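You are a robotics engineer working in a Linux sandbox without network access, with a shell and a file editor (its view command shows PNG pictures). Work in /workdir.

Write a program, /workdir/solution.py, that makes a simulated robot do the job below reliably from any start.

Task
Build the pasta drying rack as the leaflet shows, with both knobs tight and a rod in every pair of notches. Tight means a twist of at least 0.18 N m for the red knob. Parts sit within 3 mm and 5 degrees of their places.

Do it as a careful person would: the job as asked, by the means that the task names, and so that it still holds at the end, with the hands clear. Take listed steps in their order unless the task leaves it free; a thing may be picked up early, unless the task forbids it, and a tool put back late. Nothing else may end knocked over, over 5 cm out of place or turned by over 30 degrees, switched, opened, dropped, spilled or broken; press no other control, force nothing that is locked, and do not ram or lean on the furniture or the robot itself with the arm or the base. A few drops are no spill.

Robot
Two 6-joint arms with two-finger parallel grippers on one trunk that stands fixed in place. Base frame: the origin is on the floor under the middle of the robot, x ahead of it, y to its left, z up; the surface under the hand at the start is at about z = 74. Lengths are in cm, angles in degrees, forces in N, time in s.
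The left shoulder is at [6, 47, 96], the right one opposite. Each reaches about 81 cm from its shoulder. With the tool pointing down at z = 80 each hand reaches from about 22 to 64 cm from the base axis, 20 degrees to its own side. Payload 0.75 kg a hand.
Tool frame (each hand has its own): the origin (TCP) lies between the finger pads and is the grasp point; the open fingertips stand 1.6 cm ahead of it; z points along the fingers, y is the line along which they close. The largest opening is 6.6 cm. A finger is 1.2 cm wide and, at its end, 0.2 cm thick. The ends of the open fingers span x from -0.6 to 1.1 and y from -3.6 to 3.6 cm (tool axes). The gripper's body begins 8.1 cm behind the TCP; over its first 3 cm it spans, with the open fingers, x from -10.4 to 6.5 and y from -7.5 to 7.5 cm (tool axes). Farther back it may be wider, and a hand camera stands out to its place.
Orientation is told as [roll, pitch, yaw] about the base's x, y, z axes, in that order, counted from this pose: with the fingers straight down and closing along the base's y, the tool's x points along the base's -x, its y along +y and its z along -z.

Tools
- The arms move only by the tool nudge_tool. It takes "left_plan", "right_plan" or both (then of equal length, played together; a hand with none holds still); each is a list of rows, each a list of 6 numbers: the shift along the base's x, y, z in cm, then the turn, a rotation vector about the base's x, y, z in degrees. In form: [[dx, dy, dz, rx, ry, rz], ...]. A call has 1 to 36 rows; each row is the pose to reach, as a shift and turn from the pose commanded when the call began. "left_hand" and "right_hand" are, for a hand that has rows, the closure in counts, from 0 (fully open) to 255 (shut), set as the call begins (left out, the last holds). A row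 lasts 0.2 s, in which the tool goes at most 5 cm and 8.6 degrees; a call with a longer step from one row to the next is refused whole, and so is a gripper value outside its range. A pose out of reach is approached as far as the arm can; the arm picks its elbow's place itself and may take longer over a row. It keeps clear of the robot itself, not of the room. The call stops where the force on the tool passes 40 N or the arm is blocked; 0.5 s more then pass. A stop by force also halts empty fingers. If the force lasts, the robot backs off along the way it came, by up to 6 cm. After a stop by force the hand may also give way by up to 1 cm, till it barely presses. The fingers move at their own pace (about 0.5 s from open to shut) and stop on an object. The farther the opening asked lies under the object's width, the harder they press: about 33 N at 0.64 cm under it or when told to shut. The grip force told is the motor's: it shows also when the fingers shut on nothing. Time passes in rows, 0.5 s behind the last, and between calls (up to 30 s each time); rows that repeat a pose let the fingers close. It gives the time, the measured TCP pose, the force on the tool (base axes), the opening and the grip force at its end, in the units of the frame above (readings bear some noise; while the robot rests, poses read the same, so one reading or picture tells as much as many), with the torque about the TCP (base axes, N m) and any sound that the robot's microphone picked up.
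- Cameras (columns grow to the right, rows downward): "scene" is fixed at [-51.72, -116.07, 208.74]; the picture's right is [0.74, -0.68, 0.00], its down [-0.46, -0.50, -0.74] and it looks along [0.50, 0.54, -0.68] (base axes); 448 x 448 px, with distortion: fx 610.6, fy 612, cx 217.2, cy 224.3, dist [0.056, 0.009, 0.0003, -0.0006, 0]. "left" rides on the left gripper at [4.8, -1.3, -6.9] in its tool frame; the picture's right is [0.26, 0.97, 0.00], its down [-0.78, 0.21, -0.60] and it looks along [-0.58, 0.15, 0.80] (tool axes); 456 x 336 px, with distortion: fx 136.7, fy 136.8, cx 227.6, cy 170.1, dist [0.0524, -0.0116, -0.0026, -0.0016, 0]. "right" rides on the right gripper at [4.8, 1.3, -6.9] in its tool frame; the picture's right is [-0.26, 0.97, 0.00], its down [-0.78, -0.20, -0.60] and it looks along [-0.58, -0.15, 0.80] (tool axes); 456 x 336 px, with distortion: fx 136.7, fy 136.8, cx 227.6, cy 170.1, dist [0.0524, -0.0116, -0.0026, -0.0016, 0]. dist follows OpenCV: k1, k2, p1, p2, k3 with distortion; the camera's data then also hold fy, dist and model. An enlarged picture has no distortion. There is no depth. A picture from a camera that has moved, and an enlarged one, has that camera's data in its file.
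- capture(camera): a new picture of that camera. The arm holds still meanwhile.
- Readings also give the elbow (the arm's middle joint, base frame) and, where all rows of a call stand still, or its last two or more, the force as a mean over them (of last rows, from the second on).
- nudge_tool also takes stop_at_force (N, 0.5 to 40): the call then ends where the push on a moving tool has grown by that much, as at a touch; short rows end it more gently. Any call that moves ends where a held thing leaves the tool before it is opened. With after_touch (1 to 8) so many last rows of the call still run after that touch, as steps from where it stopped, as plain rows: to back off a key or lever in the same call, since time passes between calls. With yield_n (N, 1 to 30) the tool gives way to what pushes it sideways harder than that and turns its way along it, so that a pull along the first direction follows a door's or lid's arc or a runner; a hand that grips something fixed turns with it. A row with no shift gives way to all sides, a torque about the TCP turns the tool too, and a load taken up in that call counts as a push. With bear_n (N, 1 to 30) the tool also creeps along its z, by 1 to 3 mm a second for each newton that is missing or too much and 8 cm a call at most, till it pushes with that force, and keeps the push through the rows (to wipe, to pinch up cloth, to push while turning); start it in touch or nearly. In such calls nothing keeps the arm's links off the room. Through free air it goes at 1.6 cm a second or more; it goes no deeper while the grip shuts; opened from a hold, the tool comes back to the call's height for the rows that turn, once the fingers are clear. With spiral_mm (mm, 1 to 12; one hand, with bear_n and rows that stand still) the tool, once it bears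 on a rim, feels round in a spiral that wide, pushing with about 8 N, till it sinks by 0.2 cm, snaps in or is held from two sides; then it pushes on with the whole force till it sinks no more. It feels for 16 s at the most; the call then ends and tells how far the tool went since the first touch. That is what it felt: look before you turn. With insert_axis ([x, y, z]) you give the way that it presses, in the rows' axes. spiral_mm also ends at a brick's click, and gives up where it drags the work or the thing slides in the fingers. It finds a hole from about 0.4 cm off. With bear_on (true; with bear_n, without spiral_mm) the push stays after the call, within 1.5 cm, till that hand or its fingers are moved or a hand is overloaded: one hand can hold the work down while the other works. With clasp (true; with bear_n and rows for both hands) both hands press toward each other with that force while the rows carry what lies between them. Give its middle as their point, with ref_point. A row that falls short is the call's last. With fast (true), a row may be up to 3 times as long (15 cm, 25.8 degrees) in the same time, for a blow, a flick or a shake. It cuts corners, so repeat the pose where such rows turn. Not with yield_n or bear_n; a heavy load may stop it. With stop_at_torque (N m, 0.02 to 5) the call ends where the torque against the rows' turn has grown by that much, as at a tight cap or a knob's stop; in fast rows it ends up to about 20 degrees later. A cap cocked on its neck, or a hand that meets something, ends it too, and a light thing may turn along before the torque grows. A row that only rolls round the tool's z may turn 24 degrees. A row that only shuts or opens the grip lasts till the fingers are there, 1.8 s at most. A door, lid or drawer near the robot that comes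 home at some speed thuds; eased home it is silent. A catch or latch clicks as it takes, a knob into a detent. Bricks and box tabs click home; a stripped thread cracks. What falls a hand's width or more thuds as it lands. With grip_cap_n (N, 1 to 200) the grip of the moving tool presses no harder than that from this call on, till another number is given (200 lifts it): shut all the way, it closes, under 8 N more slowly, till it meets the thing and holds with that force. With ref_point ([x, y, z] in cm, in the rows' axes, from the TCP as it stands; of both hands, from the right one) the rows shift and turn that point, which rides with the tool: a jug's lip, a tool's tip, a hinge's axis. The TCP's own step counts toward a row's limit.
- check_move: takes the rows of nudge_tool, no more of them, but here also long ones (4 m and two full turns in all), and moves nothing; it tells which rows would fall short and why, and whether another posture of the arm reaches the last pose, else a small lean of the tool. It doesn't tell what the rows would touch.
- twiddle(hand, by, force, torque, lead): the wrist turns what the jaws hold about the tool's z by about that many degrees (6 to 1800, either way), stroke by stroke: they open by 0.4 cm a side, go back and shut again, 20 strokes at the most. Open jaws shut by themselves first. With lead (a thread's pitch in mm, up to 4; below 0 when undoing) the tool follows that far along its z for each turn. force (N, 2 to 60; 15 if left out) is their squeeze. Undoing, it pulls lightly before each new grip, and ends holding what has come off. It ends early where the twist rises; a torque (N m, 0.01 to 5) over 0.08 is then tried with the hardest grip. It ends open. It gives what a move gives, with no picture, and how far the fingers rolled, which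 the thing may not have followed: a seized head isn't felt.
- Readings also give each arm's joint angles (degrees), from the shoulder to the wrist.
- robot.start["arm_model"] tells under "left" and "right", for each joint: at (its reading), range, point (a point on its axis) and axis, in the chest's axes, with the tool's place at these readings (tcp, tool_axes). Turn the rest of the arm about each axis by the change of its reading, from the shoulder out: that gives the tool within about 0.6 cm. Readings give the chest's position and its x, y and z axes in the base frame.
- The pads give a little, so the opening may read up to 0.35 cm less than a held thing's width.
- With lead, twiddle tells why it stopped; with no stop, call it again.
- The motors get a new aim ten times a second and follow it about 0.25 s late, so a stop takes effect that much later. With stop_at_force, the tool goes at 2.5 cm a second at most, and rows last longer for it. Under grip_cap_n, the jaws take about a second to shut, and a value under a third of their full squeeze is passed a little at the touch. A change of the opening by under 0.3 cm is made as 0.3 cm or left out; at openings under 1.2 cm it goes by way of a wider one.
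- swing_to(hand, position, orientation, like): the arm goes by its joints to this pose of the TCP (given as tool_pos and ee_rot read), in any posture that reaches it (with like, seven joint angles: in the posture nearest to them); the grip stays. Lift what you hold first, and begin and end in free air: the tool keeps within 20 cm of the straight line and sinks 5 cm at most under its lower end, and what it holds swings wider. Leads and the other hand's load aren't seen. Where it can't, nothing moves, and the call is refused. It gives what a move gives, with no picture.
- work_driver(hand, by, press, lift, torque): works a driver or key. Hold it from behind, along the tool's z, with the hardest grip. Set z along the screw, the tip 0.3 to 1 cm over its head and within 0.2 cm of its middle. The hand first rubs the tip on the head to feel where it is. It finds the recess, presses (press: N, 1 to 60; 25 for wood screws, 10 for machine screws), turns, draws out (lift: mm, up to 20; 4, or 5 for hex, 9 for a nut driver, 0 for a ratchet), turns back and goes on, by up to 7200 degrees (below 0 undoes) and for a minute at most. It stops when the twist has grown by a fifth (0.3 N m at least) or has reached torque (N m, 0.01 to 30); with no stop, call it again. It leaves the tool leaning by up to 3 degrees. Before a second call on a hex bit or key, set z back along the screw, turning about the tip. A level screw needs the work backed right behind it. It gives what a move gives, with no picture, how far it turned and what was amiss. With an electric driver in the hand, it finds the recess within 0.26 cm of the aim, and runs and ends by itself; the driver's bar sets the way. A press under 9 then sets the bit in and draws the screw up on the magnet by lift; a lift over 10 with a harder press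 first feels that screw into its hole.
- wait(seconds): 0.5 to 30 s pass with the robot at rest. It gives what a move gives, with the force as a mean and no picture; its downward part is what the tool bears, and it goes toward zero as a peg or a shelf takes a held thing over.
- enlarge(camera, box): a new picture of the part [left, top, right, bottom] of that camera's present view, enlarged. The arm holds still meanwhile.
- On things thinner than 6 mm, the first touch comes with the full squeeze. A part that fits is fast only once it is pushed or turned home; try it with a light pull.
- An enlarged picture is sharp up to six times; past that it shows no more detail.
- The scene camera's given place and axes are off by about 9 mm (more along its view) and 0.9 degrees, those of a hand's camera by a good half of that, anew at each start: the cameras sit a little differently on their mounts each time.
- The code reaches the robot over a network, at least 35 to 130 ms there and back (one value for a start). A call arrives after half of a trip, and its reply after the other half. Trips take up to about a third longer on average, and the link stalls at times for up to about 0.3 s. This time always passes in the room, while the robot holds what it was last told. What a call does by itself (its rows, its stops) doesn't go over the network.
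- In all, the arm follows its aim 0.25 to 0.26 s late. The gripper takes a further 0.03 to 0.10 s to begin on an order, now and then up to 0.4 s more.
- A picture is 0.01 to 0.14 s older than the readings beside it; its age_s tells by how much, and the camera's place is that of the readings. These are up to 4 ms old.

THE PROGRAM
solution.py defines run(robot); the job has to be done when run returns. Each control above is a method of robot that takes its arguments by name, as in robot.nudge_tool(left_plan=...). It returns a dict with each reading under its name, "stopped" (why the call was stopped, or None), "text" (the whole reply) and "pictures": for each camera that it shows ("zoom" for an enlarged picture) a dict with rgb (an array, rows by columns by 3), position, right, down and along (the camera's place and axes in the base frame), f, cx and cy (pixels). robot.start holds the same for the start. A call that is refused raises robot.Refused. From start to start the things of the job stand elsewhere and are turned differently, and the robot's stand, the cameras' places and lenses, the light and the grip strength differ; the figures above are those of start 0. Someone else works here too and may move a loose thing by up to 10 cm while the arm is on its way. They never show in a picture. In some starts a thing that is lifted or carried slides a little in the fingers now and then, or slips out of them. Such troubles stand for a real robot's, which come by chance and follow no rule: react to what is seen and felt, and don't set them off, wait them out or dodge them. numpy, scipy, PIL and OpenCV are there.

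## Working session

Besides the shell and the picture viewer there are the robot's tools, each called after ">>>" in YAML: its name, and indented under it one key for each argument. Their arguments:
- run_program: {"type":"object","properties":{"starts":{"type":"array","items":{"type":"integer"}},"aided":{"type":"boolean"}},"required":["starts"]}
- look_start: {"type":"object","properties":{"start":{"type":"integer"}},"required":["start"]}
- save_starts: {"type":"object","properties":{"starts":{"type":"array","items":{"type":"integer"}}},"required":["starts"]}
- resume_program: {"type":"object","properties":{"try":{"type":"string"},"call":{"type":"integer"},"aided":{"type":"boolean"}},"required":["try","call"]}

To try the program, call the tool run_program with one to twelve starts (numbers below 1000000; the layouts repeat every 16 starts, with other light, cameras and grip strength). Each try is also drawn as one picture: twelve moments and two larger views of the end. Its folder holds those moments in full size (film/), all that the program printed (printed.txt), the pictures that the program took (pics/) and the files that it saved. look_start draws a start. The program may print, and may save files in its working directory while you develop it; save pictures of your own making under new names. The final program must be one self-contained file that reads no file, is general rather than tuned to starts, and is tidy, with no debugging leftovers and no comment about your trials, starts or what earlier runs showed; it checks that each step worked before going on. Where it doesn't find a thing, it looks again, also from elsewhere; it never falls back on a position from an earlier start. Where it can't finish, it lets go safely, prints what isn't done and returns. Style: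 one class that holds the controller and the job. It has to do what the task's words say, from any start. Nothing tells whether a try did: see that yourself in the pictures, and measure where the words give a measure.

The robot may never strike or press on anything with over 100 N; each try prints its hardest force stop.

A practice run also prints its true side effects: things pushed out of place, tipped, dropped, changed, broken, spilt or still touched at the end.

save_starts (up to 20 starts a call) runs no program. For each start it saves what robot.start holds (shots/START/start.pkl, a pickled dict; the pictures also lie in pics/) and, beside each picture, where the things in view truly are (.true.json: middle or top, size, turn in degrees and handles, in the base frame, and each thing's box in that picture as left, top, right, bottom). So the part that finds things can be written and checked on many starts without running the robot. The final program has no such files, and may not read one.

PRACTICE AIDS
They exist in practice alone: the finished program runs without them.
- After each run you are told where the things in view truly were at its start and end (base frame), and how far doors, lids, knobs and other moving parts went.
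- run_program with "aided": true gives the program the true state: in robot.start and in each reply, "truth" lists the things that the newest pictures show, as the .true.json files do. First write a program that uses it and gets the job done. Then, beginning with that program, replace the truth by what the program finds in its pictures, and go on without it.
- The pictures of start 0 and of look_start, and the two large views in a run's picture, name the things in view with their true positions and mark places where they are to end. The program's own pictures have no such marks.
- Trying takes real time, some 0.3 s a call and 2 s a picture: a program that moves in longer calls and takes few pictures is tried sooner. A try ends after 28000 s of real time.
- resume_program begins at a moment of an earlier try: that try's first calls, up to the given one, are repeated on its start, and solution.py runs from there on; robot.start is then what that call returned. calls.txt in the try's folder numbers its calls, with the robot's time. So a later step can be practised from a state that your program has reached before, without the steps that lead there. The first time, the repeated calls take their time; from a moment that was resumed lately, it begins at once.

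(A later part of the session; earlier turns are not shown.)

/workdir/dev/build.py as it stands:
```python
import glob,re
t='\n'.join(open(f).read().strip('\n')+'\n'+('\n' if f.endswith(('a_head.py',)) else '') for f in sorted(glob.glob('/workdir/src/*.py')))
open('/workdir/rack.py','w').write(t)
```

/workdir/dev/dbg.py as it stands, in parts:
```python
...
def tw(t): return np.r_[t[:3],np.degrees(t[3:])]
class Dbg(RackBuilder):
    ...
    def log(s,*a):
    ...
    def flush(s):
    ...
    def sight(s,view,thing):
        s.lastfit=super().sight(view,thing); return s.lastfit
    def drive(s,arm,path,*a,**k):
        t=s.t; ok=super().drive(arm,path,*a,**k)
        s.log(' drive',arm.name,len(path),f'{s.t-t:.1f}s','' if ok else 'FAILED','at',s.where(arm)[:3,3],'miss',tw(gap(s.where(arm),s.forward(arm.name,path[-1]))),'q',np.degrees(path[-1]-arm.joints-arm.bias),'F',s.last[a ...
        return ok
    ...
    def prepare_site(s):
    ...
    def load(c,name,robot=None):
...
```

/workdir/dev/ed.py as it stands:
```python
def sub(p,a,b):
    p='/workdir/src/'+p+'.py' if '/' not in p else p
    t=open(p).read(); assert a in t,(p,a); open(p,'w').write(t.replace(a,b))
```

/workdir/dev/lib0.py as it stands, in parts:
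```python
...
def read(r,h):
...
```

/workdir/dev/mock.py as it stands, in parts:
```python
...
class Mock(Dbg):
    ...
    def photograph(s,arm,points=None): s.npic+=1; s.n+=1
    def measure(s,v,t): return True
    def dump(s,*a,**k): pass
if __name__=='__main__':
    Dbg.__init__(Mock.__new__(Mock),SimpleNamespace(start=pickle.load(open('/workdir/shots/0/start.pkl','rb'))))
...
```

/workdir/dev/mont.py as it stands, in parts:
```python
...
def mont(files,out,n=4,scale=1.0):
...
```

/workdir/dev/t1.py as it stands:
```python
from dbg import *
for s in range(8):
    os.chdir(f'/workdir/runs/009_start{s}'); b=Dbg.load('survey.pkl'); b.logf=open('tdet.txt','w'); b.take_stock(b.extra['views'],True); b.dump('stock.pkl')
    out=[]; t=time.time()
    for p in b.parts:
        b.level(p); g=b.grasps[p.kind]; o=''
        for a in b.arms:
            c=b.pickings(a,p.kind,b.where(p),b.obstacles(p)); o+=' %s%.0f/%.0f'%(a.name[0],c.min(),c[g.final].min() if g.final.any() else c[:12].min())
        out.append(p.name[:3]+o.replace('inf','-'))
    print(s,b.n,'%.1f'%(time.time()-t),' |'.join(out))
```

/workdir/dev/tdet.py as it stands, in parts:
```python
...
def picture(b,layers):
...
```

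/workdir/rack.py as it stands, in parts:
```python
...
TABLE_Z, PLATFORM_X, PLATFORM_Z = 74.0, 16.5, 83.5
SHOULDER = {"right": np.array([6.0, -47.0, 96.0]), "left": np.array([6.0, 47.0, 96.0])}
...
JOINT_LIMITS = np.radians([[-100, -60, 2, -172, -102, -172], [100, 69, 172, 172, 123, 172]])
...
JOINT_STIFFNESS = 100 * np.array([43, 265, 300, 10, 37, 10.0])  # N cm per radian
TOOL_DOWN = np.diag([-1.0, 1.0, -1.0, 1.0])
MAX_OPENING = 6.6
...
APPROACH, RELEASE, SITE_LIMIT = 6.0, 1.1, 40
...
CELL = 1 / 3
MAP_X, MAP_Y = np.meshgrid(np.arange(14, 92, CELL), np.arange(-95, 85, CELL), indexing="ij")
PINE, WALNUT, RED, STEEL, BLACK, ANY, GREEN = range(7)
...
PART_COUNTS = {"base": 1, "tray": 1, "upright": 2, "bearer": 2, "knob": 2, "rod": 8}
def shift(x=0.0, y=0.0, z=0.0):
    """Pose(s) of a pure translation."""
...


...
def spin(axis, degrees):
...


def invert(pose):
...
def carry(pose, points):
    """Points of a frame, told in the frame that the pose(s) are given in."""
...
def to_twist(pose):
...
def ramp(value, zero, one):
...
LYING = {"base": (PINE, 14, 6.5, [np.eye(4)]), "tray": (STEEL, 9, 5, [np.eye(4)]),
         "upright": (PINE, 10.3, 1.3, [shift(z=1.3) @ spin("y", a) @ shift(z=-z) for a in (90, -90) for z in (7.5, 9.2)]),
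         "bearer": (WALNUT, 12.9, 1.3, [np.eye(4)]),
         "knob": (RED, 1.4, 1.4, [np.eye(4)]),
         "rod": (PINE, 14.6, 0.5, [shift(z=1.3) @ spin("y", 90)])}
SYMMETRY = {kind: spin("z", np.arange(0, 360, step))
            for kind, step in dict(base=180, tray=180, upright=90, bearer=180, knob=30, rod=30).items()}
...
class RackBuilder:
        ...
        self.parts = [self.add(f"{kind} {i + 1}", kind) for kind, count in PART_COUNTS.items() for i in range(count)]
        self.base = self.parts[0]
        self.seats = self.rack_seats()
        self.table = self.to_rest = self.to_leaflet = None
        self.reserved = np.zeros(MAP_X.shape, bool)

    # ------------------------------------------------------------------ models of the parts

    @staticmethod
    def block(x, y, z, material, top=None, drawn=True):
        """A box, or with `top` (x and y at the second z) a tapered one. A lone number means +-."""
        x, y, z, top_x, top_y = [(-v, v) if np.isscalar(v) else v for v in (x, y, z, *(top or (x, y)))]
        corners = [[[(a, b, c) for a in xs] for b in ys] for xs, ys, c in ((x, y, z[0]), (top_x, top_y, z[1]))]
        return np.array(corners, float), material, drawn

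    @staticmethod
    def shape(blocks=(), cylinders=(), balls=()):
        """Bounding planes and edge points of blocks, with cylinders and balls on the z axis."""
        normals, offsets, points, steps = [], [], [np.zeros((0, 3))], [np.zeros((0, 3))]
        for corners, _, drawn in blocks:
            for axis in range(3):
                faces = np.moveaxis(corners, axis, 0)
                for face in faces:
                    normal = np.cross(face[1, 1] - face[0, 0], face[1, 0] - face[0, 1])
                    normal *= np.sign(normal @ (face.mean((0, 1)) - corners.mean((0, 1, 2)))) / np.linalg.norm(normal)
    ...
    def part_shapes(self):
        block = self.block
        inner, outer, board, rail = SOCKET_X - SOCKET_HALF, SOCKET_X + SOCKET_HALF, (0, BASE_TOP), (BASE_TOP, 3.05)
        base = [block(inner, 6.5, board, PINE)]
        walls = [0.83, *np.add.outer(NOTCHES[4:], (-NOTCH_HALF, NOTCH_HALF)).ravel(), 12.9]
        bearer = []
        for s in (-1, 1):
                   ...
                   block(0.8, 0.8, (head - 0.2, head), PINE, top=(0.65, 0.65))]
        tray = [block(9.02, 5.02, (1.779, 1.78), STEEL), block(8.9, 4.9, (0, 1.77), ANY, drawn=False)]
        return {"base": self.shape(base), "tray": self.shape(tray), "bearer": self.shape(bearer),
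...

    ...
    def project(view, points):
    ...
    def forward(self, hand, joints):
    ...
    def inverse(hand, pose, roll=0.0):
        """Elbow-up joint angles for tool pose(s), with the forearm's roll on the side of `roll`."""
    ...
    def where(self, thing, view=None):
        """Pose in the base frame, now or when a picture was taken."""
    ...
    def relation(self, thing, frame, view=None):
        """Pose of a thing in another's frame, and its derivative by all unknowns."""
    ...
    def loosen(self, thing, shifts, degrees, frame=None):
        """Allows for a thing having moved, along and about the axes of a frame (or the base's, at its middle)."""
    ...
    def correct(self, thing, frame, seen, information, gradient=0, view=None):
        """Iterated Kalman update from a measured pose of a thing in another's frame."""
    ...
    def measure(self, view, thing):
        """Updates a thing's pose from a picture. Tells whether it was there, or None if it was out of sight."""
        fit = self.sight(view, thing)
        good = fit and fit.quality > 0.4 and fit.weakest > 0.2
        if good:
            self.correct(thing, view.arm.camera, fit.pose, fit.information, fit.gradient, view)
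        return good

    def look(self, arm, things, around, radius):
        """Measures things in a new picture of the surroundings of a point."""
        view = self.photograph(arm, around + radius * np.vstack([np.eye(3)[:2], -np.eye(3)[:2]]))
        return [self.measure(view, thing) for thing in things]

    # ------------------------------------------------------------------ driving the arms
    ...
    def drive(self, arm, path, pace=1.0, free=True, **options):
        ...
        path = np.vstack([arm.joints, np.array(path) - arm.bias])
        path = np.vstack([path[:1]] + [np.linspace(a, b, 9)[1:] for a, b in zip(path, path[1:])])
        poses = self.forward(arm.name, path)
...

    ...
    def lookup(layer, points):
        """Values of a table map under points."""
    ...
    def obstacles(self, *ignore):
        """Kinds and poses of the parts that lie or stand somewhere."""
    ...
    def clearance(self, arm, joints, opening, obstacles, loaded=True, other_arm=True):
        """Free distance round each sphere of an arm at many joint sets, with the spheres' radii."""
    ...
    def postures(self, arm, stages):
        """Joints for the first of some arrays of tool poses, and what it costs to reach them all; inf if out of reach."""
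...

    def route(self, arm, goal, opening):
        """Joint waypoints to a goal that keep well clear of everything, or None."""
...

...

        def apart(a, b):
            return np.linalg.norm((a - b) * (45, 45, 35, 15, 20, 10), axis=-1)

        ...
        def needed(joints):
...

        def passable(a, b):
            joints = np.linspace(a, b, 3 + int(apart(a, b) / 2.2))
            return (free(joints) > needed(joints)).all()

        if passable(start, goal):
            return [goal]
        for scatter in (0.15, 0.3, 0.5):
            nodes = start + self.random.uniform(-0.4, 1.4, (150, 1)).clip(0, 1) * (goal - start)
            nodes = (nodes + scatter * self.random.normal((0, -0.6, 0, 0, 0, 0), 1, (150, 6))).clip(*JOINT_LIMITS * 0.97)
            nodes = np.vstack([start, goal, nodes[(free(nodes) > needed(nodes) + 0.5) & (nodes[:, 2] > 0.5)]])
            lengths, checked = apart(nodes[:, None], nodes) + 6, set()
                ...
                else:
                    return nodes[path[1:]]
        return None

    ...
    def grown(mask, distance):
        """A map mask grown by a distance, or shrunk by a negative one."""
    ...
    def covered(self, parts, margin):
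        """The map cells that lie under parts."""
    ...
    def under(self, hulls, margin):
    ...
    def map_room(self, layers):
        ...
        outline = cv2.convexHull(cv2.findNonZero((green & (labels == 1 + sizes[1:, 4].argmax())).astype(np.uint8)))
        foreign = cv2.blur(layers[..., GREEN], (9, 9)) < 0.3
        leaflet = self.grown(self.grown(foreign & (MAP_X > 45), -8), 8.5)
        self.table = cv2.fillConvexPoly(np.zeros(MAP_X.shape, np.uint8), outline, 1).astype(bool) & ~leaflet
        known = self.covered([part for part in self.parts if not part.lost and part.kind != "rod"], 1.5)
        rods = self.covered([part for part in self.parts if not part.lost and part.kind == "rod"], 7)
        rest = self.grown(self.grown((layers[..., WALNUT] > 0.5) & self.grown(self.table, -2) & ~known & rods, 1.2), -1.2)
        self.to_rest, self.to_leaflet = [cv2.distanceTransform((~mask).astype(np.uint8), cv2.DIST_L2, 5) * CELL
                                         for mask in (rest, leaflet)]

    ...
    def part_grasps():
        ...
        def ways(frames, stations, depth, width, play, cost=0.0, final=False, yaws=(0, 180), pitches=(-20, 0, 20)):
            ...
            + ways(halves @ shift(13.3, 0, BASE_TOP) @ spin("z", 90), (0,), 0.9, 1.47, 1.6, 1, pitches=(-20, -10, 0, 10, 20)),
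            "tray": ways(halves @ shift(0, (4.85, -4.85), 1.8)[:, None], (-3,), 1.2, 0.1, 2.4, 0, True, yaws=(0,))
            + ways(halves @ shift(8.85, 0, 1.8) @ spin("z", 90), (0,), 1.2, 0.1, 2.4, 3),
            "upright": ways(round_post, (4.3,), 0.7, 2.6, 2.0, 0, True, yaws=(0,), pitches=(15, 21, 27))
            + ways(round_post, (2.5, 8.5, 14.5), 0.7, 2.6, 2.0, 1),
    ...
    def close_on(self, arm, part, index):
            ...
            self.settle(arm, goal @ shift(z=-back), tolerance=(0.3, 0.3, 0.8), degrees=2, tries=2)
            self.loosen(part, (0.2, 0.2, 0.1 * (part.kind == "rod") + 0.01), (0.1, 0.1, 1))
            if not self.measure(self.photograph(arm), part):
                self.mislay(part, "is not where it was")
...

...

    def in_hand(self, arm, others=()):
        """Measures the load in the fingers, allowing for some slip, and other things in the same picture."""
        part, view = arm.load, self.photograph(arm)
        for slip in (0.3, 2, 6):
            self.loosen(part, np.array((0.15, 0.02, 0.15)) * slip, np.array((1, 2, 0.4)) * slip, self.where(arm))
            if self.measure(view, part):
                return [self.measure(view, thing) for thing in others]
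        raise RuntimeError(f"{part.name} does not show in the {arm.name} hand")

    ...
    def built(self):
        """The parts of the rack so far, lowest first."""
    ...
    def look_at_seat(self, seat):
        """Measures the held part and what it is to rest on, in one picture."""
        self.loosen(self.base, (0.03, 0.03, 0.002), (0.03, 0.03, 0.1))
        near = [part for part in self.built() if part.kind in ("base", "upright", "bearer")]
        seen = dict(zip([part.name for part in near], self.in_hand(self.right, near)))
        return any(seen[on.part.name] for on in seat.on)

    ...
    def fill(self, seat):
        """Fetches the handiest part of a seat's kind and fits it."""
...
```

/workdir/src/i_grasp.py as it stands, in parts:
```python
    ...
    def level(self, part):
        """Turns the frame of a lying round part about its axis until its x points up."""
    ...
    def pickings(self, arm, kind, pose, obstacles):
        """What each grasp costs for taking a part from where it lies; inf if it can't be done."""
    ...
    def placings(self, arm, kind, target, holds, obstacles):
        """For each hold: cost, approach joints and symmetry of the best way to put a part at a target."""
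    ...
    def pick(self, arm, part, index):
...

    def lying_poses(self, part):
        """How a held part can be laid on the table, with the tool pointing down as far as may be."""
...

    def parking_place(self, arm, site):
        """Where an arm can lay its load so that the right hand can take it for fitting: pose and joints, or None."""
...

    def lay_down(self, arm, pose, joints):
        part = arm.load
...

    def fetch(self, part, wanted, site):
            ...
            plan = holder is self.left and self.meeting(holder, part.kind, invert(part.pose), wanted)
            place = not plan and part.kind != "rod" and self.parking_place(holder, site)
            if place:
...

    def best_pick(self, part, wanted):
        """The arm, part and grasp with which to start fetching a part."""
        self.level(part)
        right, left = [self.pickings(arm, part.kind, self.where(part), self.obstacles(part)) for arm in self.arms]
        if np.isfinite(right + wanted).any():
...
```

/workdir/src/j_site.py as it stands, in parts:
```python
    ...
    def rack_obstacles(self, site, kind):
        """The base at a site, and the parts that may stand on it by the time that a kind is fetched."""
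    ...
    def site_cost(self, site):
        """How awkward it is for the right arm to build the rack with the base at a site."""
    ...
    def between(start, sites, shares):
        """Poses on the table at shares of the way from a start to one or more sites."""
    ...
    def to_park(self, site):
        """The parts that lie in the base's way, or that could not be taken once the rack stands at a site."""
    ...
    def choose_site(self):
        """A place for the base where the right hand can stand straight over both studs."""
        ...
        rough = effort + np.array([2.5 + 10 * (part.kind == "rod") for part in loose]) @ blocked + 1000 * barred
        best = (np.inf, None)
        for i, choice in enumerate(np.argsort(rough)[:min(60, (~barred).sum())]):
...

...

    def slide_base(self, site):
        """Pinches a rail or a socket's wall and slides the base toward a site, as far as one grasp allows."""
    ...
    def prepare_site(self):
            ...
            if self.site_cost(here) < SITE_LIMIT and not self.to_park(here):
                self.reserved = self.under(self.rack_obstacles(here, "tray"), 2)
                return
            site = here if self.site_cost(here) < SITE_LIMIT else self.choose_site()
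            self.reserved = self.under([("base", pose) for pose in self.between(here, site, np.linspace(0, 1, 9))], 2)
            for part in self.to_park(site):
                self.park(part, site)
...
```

View /workdir/pics/m1.png

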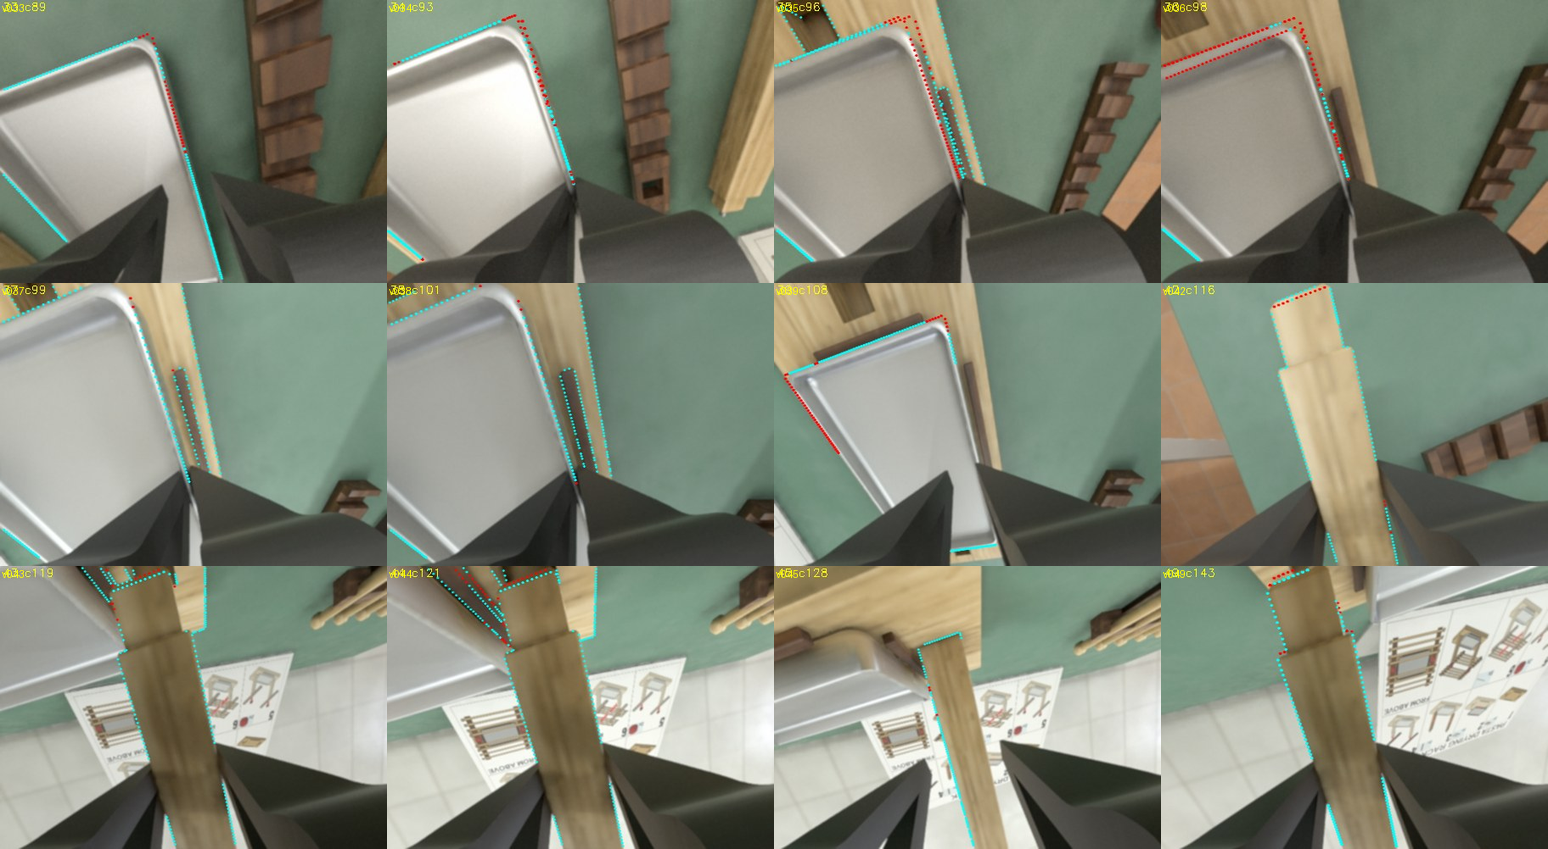

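```bash
cd /workdir/dev; python3 - <<'E'
from mock import *
os.chdir('/workdir/runs/012_start5'); b=Mock.load('f02.pkl'); b.logf=open('mock.txt','w')
r=Mock.route
def route(s,arm,goal,o):
    p=r(s,arm,goal,o); print(np.degrees(np.vstack([arm.joints+arm.bias,p])).round()); raise SystemExit
Mock.route=route; b.fill(b.seats[2])
E
ls ../runs/012_start5/pics | tail -5; cd ../runs/012_start5; python3 - <<'E'
import sys,glob; sys.path.insert(0,'/workdir/dev')
from mont import mont
from PIL import Image
import numpy as np
f=sorted(glob.glob('pics/*.png')); print(len(f),f[:2],f[-6:])
a=Image.open('v045.jpg').crop((0,20,230,190)); b=Image.open('../012_start4/v033.jpg').crop((0,0,300,220))
mont([np.array(a.resize((690,510),Image.LANCZOS)),np.array(b.resize((695,510),Image.LANCZOS))],'/workdir/pics/m1.png',2,1)
E
```

```text
[[ 72.  31. 127.  66. -59. -21.]
 [ 82.  23.  88.  23.   0. -29.]
 [ 15.  23.  67.  28.   6. -72.]
 [ -3.  46.  67. -16.  65. -97.]]
160_zoom.png
165_zoom.json
165_zoom.png
169_zoom.json
169_zoom.png
52 ['pics/000_left.png', 'pics/000_right.png'] ['pics/144_zoom.png', 'pics/152_zoom.png', 'pics/157_zoom.png', 'pics/160_zoom.png', 'pics/165_zoom.png', 'pics/169_zoom.png']
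```

View /workdir/pics/m1.png

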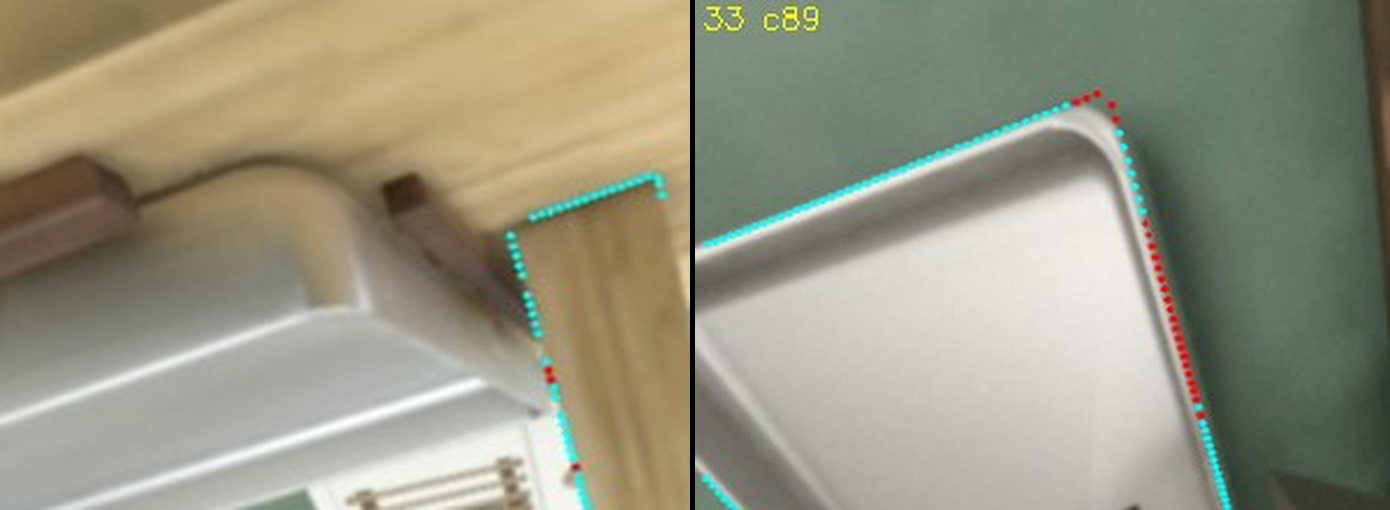

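```bash
cd /workdir; python3 - <<'E'
import sys; sys.path.insert(0,'/workdir/dev')
from ed import sub
sub('b_models','''tray = [block(9.02, 5.02, (1.779, 1.78), STEEL), block(8.9, 4.9, (0, 1.77), ANY, drawn=False)]''',
'''tray = [block(9.02, 4.45, (1.779, 1.78), STEEL), block(8.45, 5.02, (1.779, 1.78), STEEL),
                block(8.9, 4.9, (1.777, 1.778), STEEL, drawn=False), block(8.9, 4.9, (0, 1.77), ANY, drawn=False)]''')
sub('i_grasp','''ways(halves @ shift(0, (4.85, -4.85), 1.8)[:, None], (-3,), 1.2, 0.1, 2.4, 0, True, yaws=(0,))
            + ways(halves @ shift(8.85, 0, 1.8) @ spin("z", 90), (0,), 1.2, 0.1, 2.4, 3),''','''ways(halves @ shift(0, -4.9, 1.8), (-3.8,), 1.15, 0.2, 2.4, 0, True, yaws=(0,))
            + ways(halves @ shift(0, 4.9, 1.8), (-3.8,), 1.15, 0.2, 2.4, 4, True, yaws=(0,))
            + ways(halves @ shift(8.9, 0, 1.8) @ spin("z", 90), (0,), 1.15, 0.2, 2.4, 5),''')
sub('i_grasp','''ways(round_post, (4.3,), 0.7, 2.6, 2.0, 0, True, yaws=(0,), pitches=(15, 21, 27))''','''ways(round_post, (3.7,), 0.7, 2.6, 2.0, 0, True, yaws=(0,), pitches=(21, 27))
            + ways(round_post, (4.3,), 0.7, 2.6, 2.0, 2, True, yaws=(0,), pitches=(15, 21))''')
sub('e_state','''        good = fit and fit.quality > 0.4 and fit.weakest > 0.2
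        if good:
            self.correct(thing, view.arm.camera, fit.pose, fit.information, fit.gradient, view)
        return good

    def look(self, arm, things, around, radius):
        """Measures things in a new picture of the surroundings of a point."""
        view = self.photograph(arm, around + radius * np.vstack([np.eye(3)[:2], -np.eye(3)[:2]]))
        return [self.measure(view, thing) for thing in things]
''','''        return self.accept(view, thing, fit)

    def accept(self, view, thing, fit):
        if fit and fit.quality > 0.42:
            self.correct(thing, view.arm.camera, fit.pose, fit.information, fit.gradient, view)
        return fit and fit.quality > 0.42

    def track(self, view, thing, shifts, degrees, frame=None):
        """Like `measure` for a thing that may have moved by about so much, or now and then by much more."""
        known, best = self.cov, None
        for scale in (1, 5, 15):
            self.cov = known.copy()
            self.loosen(thing, np.multiply(shifts, scale), np.multiply(degrees, scale), frame)
            fit = self.sight(view, thing)
            rating = fit.quality + 0.5 * min(fit.weakest, 0.5) - 0.05 * np.log(scale) if fit else -1
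            if best is None or rating > best[0]:
                best = rating, fit, self.cov
            if rating > 0.9 or not fit:
                break
        self.cov = best[2]
        return self.accept(view, thing, best[1])
''')
sub('e_state','''        fit = self.sight(view, thing)
        return self.accept(view, thing, fit)''','''        return self.accept(view, thing, self.sight(view, thing))''')
sub('i_grasp','''        for slip in (0.3, 2, 6):
            self.loosen(part, np.array((0.15, 0.02, 0.15)) * slip, np.array((1, 2, 0.4)) * slip, self.where(arm))
            if self.measure(view, part):
                return [self.measure(view, thing) for thing in others]
        raise RuntimeError(f"{part.name} does not show in the {arm.name} hand")''','''        if not self.track(view, part, (0.05, 0.006, 0.05), (0.3, 0.7, 0.12), self.where(arm)):
            raise RuntimeError(f"{part.name} does not show in the {arm.name} hand")
        return view''')
sub('i_grasp','''    def in_hand(self, arm, others=()):
        """Measures the load in the fingers, allowing for some slip, and other things in the same picture."""''','''    def in_hand(self, arm):
        """Measures the load in the fingers, allowing for some slip, and returns the picture."""''')
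sub('i_grasp','''            self.loosen(part, (0.2, 0.2, 0.1 * (part.kind == "rod") + 0.01), (0.1, 0.1, 1))
            if not self.measure(self.photograph(arm), part):''','''            if not self.track(self.photograph(arm), part, (0.1, 0.1, 0.03 if part.kind == "rod" else 0.002), (0.03, 0.03, 0.5)):''')
sub('k_job','''        self.loosen(self.base, (0.03, 0.03, 0.002), (0.03, 0.03, 0.1))
        near = [part for part in self.built() if part.kind in ("base", "upright", "bearer")]
        seen = dict(zip([part.name for part in near], self.in_hand(self.right, near)))
        return any(seen[on.part.name] for on in seat.on)''','''        view = self.in_hand(self.right)
        self.loosen(self.base, (0.04, 0.04, 0.002), (0.03, 0.03, 0.15))
        seen = {part.name: self.measure(view, part) for part in self.built()[::-1] if part.kind != "rod"}
        return any(seen[on.part.name] for on in seat.on)''')
sub('g_plan','''    def route(self''','''    @staticmethod
    def segment(start, end):
        """Joint sets from one to another. The forearm doesn't roll while the wrist is straight, as poses can't tell it."""
        joints = np.linspace(start, end, 3 + int(np.linalg.norm((end - start) * JOINT_LEVERS) / 2.2))
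        share = np.r_[0, np.cumsum(ramp(np.abs(joints[1:, 4] + joints[:-1, 4]), 0.4, 1.0) + 1e-3)]
        joints[:, 3] = start[3] + (end[3] - start[3]) * share / share[-1]
        return joints[1:]

    def route(self''')
sub('g_plan',"(a - b) * (45, 45, 35, 15, 20, 10), axis=-1)","(a - b) * JOINT_LEVERS, axis=-1)")
sub('g_plan',"joints = np.linspace(a, b, 3 + int(apart(a, b) / 2.2))\n","joints = self.segment(a, b)\n")
sub('g_plan',"            return [goal]\n","            return self.segment(start, goal)\n")
sub('g_plan',"                    return nodes[path[1:]]\n","                    return np.vstack([self.segment(nodes[a], nodes[b]) for a, b in zip(path, path[1:])])\n")
sub('g_plan',"& (nodes[:, 2] > 0.5)]","& (nodes[:, 2] > 0.5) & (np.abs(nodes[:, 4]) > 0.4)]")
sub('a_head',"TOOL_DOWN =","JOINT_LEVERS = np.array([45, 45, 35, 15, 20, 10])\nTOOL_DOWN =")
sub('f_motion',"np.linspace(a, b, 9)[1:] for a, b","np.linspace(a, b, 4)[1:] for a, b")
p='/workdir/dev/dbg.py'
t=open(p).read(); a=t.index("    def measure("); b=t.index("    def drive(")
t=t[:a]+'''    def accept(s,view,thing,f):
        before=s.relation(thing,view.arm.camera,view)[0]; ok=super().accept(view,thing,f)
        if f is not None:
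            s.log('  v',view.id,thing.name,'OK' if ok else 'BAD',f'q={f.quality:.2f}/{f.weakest:.2f} n={f.count}','d',tw(to_twist(invert(before)@f.pose)))
            for q,w in zip(s.project(view,carry(f.pose,f.edges.points)),f.weight): cv2.circle(view.canvas,(int(q[0]*8),int(q[1]*8)),6,(0,255,255) if w>0.4 else (255,0,0),-1,cv2.LINE_AA,3)
            if view is not s.cur: s.flush(); s.cur=view
        return ok
'''+t[b:]
t=t.replace("s.cur=v\n","s.cur=v\n        with open('views.pkl','ab') as fh: pickle.dump((v.id,v.arm.name,v.image.round().astype(np.uint8),v.green,v.focal,v.centre,v.joints,s.cov.astype(np.float32),[(x.pose,x.parent and x.parent.name,x.lost,getattr(x,'bias',None),getattr(x,'opening',None)) for x in s.things]),fh)\n")
open(p,'w').write(t)
sub('/workdir/dev/mock.py',"    def measure(s,v,t): return True\n","    def measure(s,v,t): return True\n    def track(s,*a): return True\n")
E
python3 dev/build.py; df -h /workdir | tail -1; du -sh runs; cd dev; cat > t3.py <<'E'
from mock import *
r=Mock.route
def route(s,arm,goal,o):
    p=r(s,arm,goal,o)
    if p is None:
        q=np.array([arm.joints+arm.bias,goal]); f=s.clearance(arm,q,o,s.obstacles())[0]; print('NOROUTE',arm.name,arm.load and arm.load.name,np.degrees(q).round(),s.forward(arm.name,q)[:,:3,3],f.min(1),f.argmin(1)); raise SystemExit
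    return p
Mock.route=route
for d in sys.argv[1:]:
    os.chdir('/workdir/runs/'+d); b=Mock.load('stock.pkl'); b.logf=open('mock.txt','w')
    try:
        b.prepare_site()
        for seat in b.seats: b.fill(seat)
    except SystemExit: print([l for l in open('mock.txt') if 'GRASP' in l][-2:])
E
python3 t3.py 009_start6 009_start7
```

```text
/dev/vda        252G  1.9G   80G   3% /
462M	runs
NOROUTE right None [[ 41.  29.  54.   0.  97.  27.]
 [ 29.  23. 112. -11.  63. -24.]] [[ 43.5  -14.77 103.26]
 [ 35.89 -34.18  81.41]] [4.53 1.78] [ 3 29]
['[170 177s] GRASP right knob 2 11\n', '[191 195s] GRASP right knob 1 21\n']
```

```bash
cd /workdir; python3 - <<'E'
import sys; sys.path.insert(0,'/workdir/dev')
from ed import sub
sub('g_plan','''        def needed(joints):
            near_ends = np.minimum(ends[0] + 0.2 * apart(joints, start), ends[1] + 0.2 * apart(joints, goal))
            return np.minimum(near_ends - 0.5, 2.5)
''','''        def needed(joints):
            near_ends = np.minimum(ends[0] + 0.06 * margin * apart(joints, start), ends[1] + 0.06 * margin * apart(joints, goal))
            return np.minimum(near_ends - 0.5, margin)
''')
sub('g_plan','''        if passable(start, goal):
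            return self.segment(start, goal)
        for scatter in (0.15, 0.3, 0.5):
''','''        def exits(joints):
            x, y, z, back = self.random.normal((0, 0, 6, 6), (5, 5, 6, 4), (30, 4)).T
            return self.inverse(arm.name, shift(x, y, z) @ self.forward(arm.name, joints) @ shift(z=-back), joints[3])

        for scatter, margin in ((0.15, 3), (0.3, 2.5), (0.5, 2), (0.3, 1.2)):
            if passable(start, goal):
                return self.segment(start, goal)
''')
sub('g_plan','''            nodes = (nodes + scatter * self.random.normal((0, -0.6, 0, 0, 0, 0), 1, (150, 6))).clip(*JOINT_LIMITS * 0.97)
''','''            nodes += scatter * self.random.normal((0, -0.6, 0, 0, 0, 0), 1, (150, 6))
            nodes = np.vstack([nodes, exits(start), exits(goal)]).clip(*JOINT_LIMITS * 0.97)
''')
sub('j_site','''        """The base at a site, and the parts that may stand on it by the time that a kind is fetched."""
        order = list(PART_COUNTS)
        return [("base", site)] + [(seat.kind, site @ seat.pose) for seat in self.seats
                                   if order.index(seat.kind) <= order.index(kind) and seat.kind != "rod"]''','''        """The base at a site, and what stands on it by the time that a kind is fetched. Bearers count as walls."""
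        order = list(PART_COUNTS)
        return [("base", site)] + [(seat.kind, shift(z=z) @ site @ seat.pose) for seat in self.seats
                                   if order.index(seat.kind) <= order.index(kind) and seat.kind != "rod"
                                   for z in ((-10, -5, 0, 6) if seat.kind == "bearer" else (0,))]''')
E
python3 dev/build.py; cd dev; cat > t4.py <<'E'
from mock import *
from tdet import mont
def mapim(b):
    im=np.zeros(MAP_X.shape+(3,),np.uint8); im[b.table]=(30,110,60); im[b.reserved]+=40; im[b.to_rest==0]=(255,0,255); im[b.to_leaflet==0]=(0,0,200)
    for p in b.parts:
        if not p.lost and p.parent not in b.arms: im[b.covered([p],0.1)]={'bearer':(110,50,20),'knob':(255,0,0),'tray':(170,170,200)}.get(p.kind,(230,200,110))
    return im[::-1,::-1].copy()
ims=[]
for d in sys.argv[1:]:
    os.chdir('/workdir/runs/'+d); b=Mock.load('stock.pkl'); b.logf=open('mock.txt','w')
    try: b.prepare_site()
    except Exception as e: print(d,e)
    ims.append(mapim(b))
mont(ims,'/workdir/pics/m1.png',3,1)
E
python3 t4.py 009_start{0..7}
```

```text
009_start3 there is no room to lay bearer 2 aside
```

View /workdir/pics/m1.png

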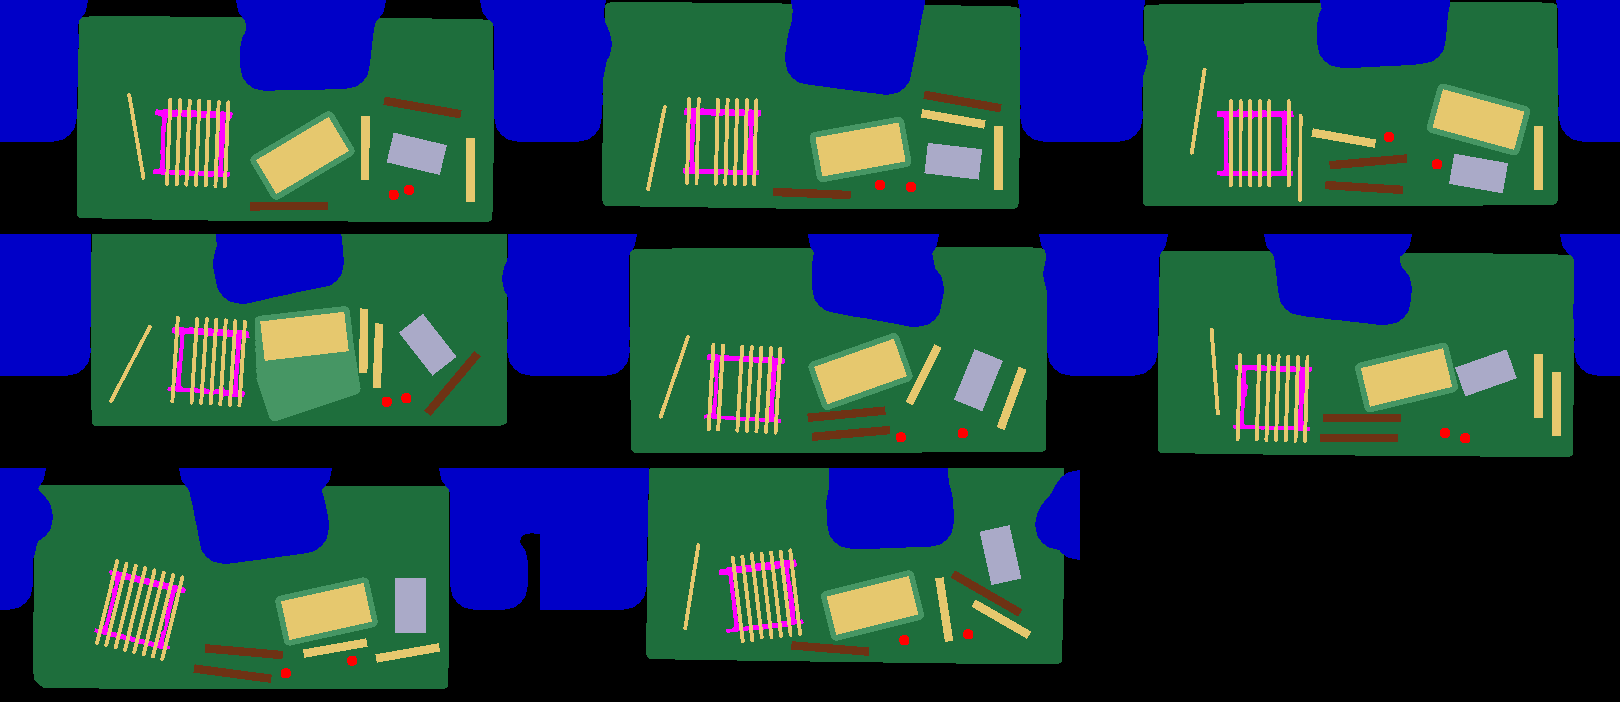

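```bash
cd /workdir; python3 - <<'E'
import sys; sys.path.insert(0,'/workdir/dev')
from ed import sub
sub('h_survey','''        foreign = cv2.blur(layers[..., GREEN], (9, 9)) < 0.3
        leaflet = self.grown(self.grown(foreign & (MAP_X > 45), -8), 8.5)
        self.table = cv2.fillConvexPoly(np.zeros(MAP_X.shape, np.uint8), outline, 1).astype(bool) & ~leaflet
''','''        table = cv2.fillConvexPoly(np.zeros(MAP_X.shape, np.uint8), outline, 1).astype(bool)
        foreign = cv2.blur(layers[..., GREEN], (9, 9)) < 0.3
        leaflet = self.grown(self.grown(foreign & (MAP_X > 45) & self.grown(table, 3), -8), 9.5)
        self.table = table & ~leaflet
''')
t=open('src/i_grasp.py').read()
a=t.index("    def lying_poses("); b=t.index("    def lay_down(")
t=t[:a]+'''    def parking_place(self, arm, part, hold, site):
        """Where an arm can lay a part so that the right hand can take it later: its pose and the joints, or None."""
        _, half_length, half_width, lying = LYING[part.kind]
        others = [p for p in self.parts if not p.lost and p is not part and p.parent not in self.arms]
        taken = self.covered(others, 0) | self.reserved | ~self.table | (self.to_rest == 0) | (self.to_leaflet < 3)
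        room = cv2.distanceTransform((~taken).astype(np.uint8), cv2.DIST_L2, 5) * CELL
        x, y, yaw = np.mgrid[22:73:1.5, -85:10:1.5, 0:360:15 if half_length > 2 else 360].reshape(3, -1)
        spots = shift(x, y, TABLE_Z) @ spin("z", yaw)
        spots = spots[self.lookup(room, spots[:, :3, 3]) > 2 + half_width]
        footprint = np.array([(a, b, 0) for a in np.linspace(-1, 1, 11) for b in (-1, 0, 1)]) * (half_length, half_width, 0)
        free = self.lookup(room, carry(spots, footprint))
        spots, free = spots[free.min(1) > 2.4], free[free.min(1) > 2.4]
        flat = lying[0] @ SYMMETRY[part.kind]
        poses = spots @ flat[np.argmin((flat @ hold)[:, 2, 2])]
        if not len(poses):
            return None
        cost = self.postures(arm, [poses @ hold])[1] + 0.4 * free.mean(1) + 30 * np.exp(-free.min(1))
        cost += np.abs(np.linalg.norm((spots[:, :3, 3] - SHOULDER["right"])[:, :2], axis=1) - 40) / 10
        order = list(PART_COUNTS)
        later = [(p.kind, self.where(p)) for p in others if order.index(p.kind) >= order.index(part.kind)]
        later += self.rack_obstacles(site, part.kind)
        for _ in range(40):
            choice = cost.argmin()
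            if not np.isfinite(cost[choice]):
                break
            pose = poses[choice]
            price, joints, symmetry = self.placings(arm, part.kind, pose, hold[None], self.obstacles(part))
            if price[0] < 7 and self.pickings(self.right, part.kind, pose, later)[self.grasps[part.kind].final].min() < 6:
                return pose @ symmetry[0], joints[0]
            cost[np.linalg.norm((poses - pose) * (10, 10, 10, 1), axis=(1, 2)) < 4.5] = np.inf
        return None

'''+t[b:]
t=t.replace("self.parking_place(holder, site)","self.parking_place(holder, part, invert(part.pose), site)")
open('src/i_grasp.py','w').write(t)
t=open('src/j_site.py').read()
a=t.index("        best = (np.inf, None)"); b=t.index("    def slide_base(")
t=t[:a]+'''        for _ in range(12):
            choices = []
            while len(choices) < 5 and rough.min() < 1000:
                site, cost = sites[rough.argmin()], rough.min() - 2.5 * blocked[:, rough.argmin()].sum()
                rough[np.linalg.norm((sites - site) * (10, 10, 10, 1), axis=(1, 2)) < 3.2] = 1000
                choices.append((cost + self.site_cost(site) + 2.5 * len(self.to_park(site)), site))
            for cost, site in sorted(choices, key=lambda choice: choice[0]):
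                if cost < np.inf and self.can_clear(site):
                    return site
        raise RuntimeError("there is no room for the rack within reach")

    def can_clear(self, site):
        """Reserves the base's way to a site, and tries out in thought whether all parts in it can be laid aside."""
        self.reserved = self.under([("base", pose) for pose in self.between(self.where(self.base), site, np.linspace(0, 1, 9))], 0.5)
        parts = self.to_park(site)
        poses = [part.pose for part in parts]
        try:
            for part in parts:
                self.level(part)
                arm, index = self.parking_grasp(part)
                place = self.parking_place(arm, part, self.grasps[part.kind].poses[index], site)
                if not place:
                    return False
                part.pose = place[0]
            return True
        finally:
            for part, pose in zip(parts, poses):
                part.pose = pose

    def parking_grasp(self, part):
        costs = np.array([self.pickings(arm, part.kind, self.where(part), self.obstacles(part)) for arm in self.arms])
        hand, index = np.unravel_index(np.argmin(costs + [[0], [20]]), costs.shape)
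        return self.arms[hand], index

    def park(self, part, site):
        arm, index = self.parking_grasp(part)
        self.pick(arm, part, index)
        place = self.parking_place(arm, part, invert(part.pose), site)
        if not place:
            raise RuntimeError(f"there is no room to lay {part.name} aside")
        self.lay_down(arm, *place)

'''+t[b:]
t=t.replace('''            site = here if self.site_cost(here) < SITE_LIMIT else self.choose_site()
            self.reserved = self.under([("base", pose) for pose in self.between(here, site, np.linspace(0, 1, 9))], 2)
''','''            site = here if self.site_cost(here) < SITE_LIMIT and self.can_clear(here) else self.choose_site()
''').replace('''self.under(self.rack_obstacles(here, "tray"), 2)''','''self.covered([self.base], 0.5)''').replace("                self.level(part)\n","")
open('src/j_site.py','w').write(t)
E
python3 dev/build.py; cd dev; python3 t1.py >/dev/null; (python3 mock.py 009_start{0..3} & python3 mock.py 009_start{4..7}; wait); python3 t4.py 009_start{0..7}
```

```text
009_start0 ok cpu 13s sim 463s calls 465 pics 146 grasps 25 lays 2 slides 1
009_start4 ok cpu 16s sim 459s calls 449 pics 140 grasps 24 lays 1 slides 1
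009_start1 ok cpu 15s sim 494s calls 498 pics 157 grasps 27 lays 4 slides 1
009_start5 ok cpu 14s sim 452s calls 466 pics 146 grasps 25 lays 2 slides 1
009_start2 ok cpu 13s sim 501s calls 507 pics 162 grasps 27 lays 3 slides 1
009_start6 ok cpu 12s sim 484s calls 499 pics 158 grasps 27 lays 3 slides 1
009_start7 ok cpu 16s sim 503s calls 476 pics 149 grasps 26 lays 2 slides 1
009_start3 ok cpu 18s sim 502s calls 478 pics 150 grasps 26 lays 2 slides 1
```

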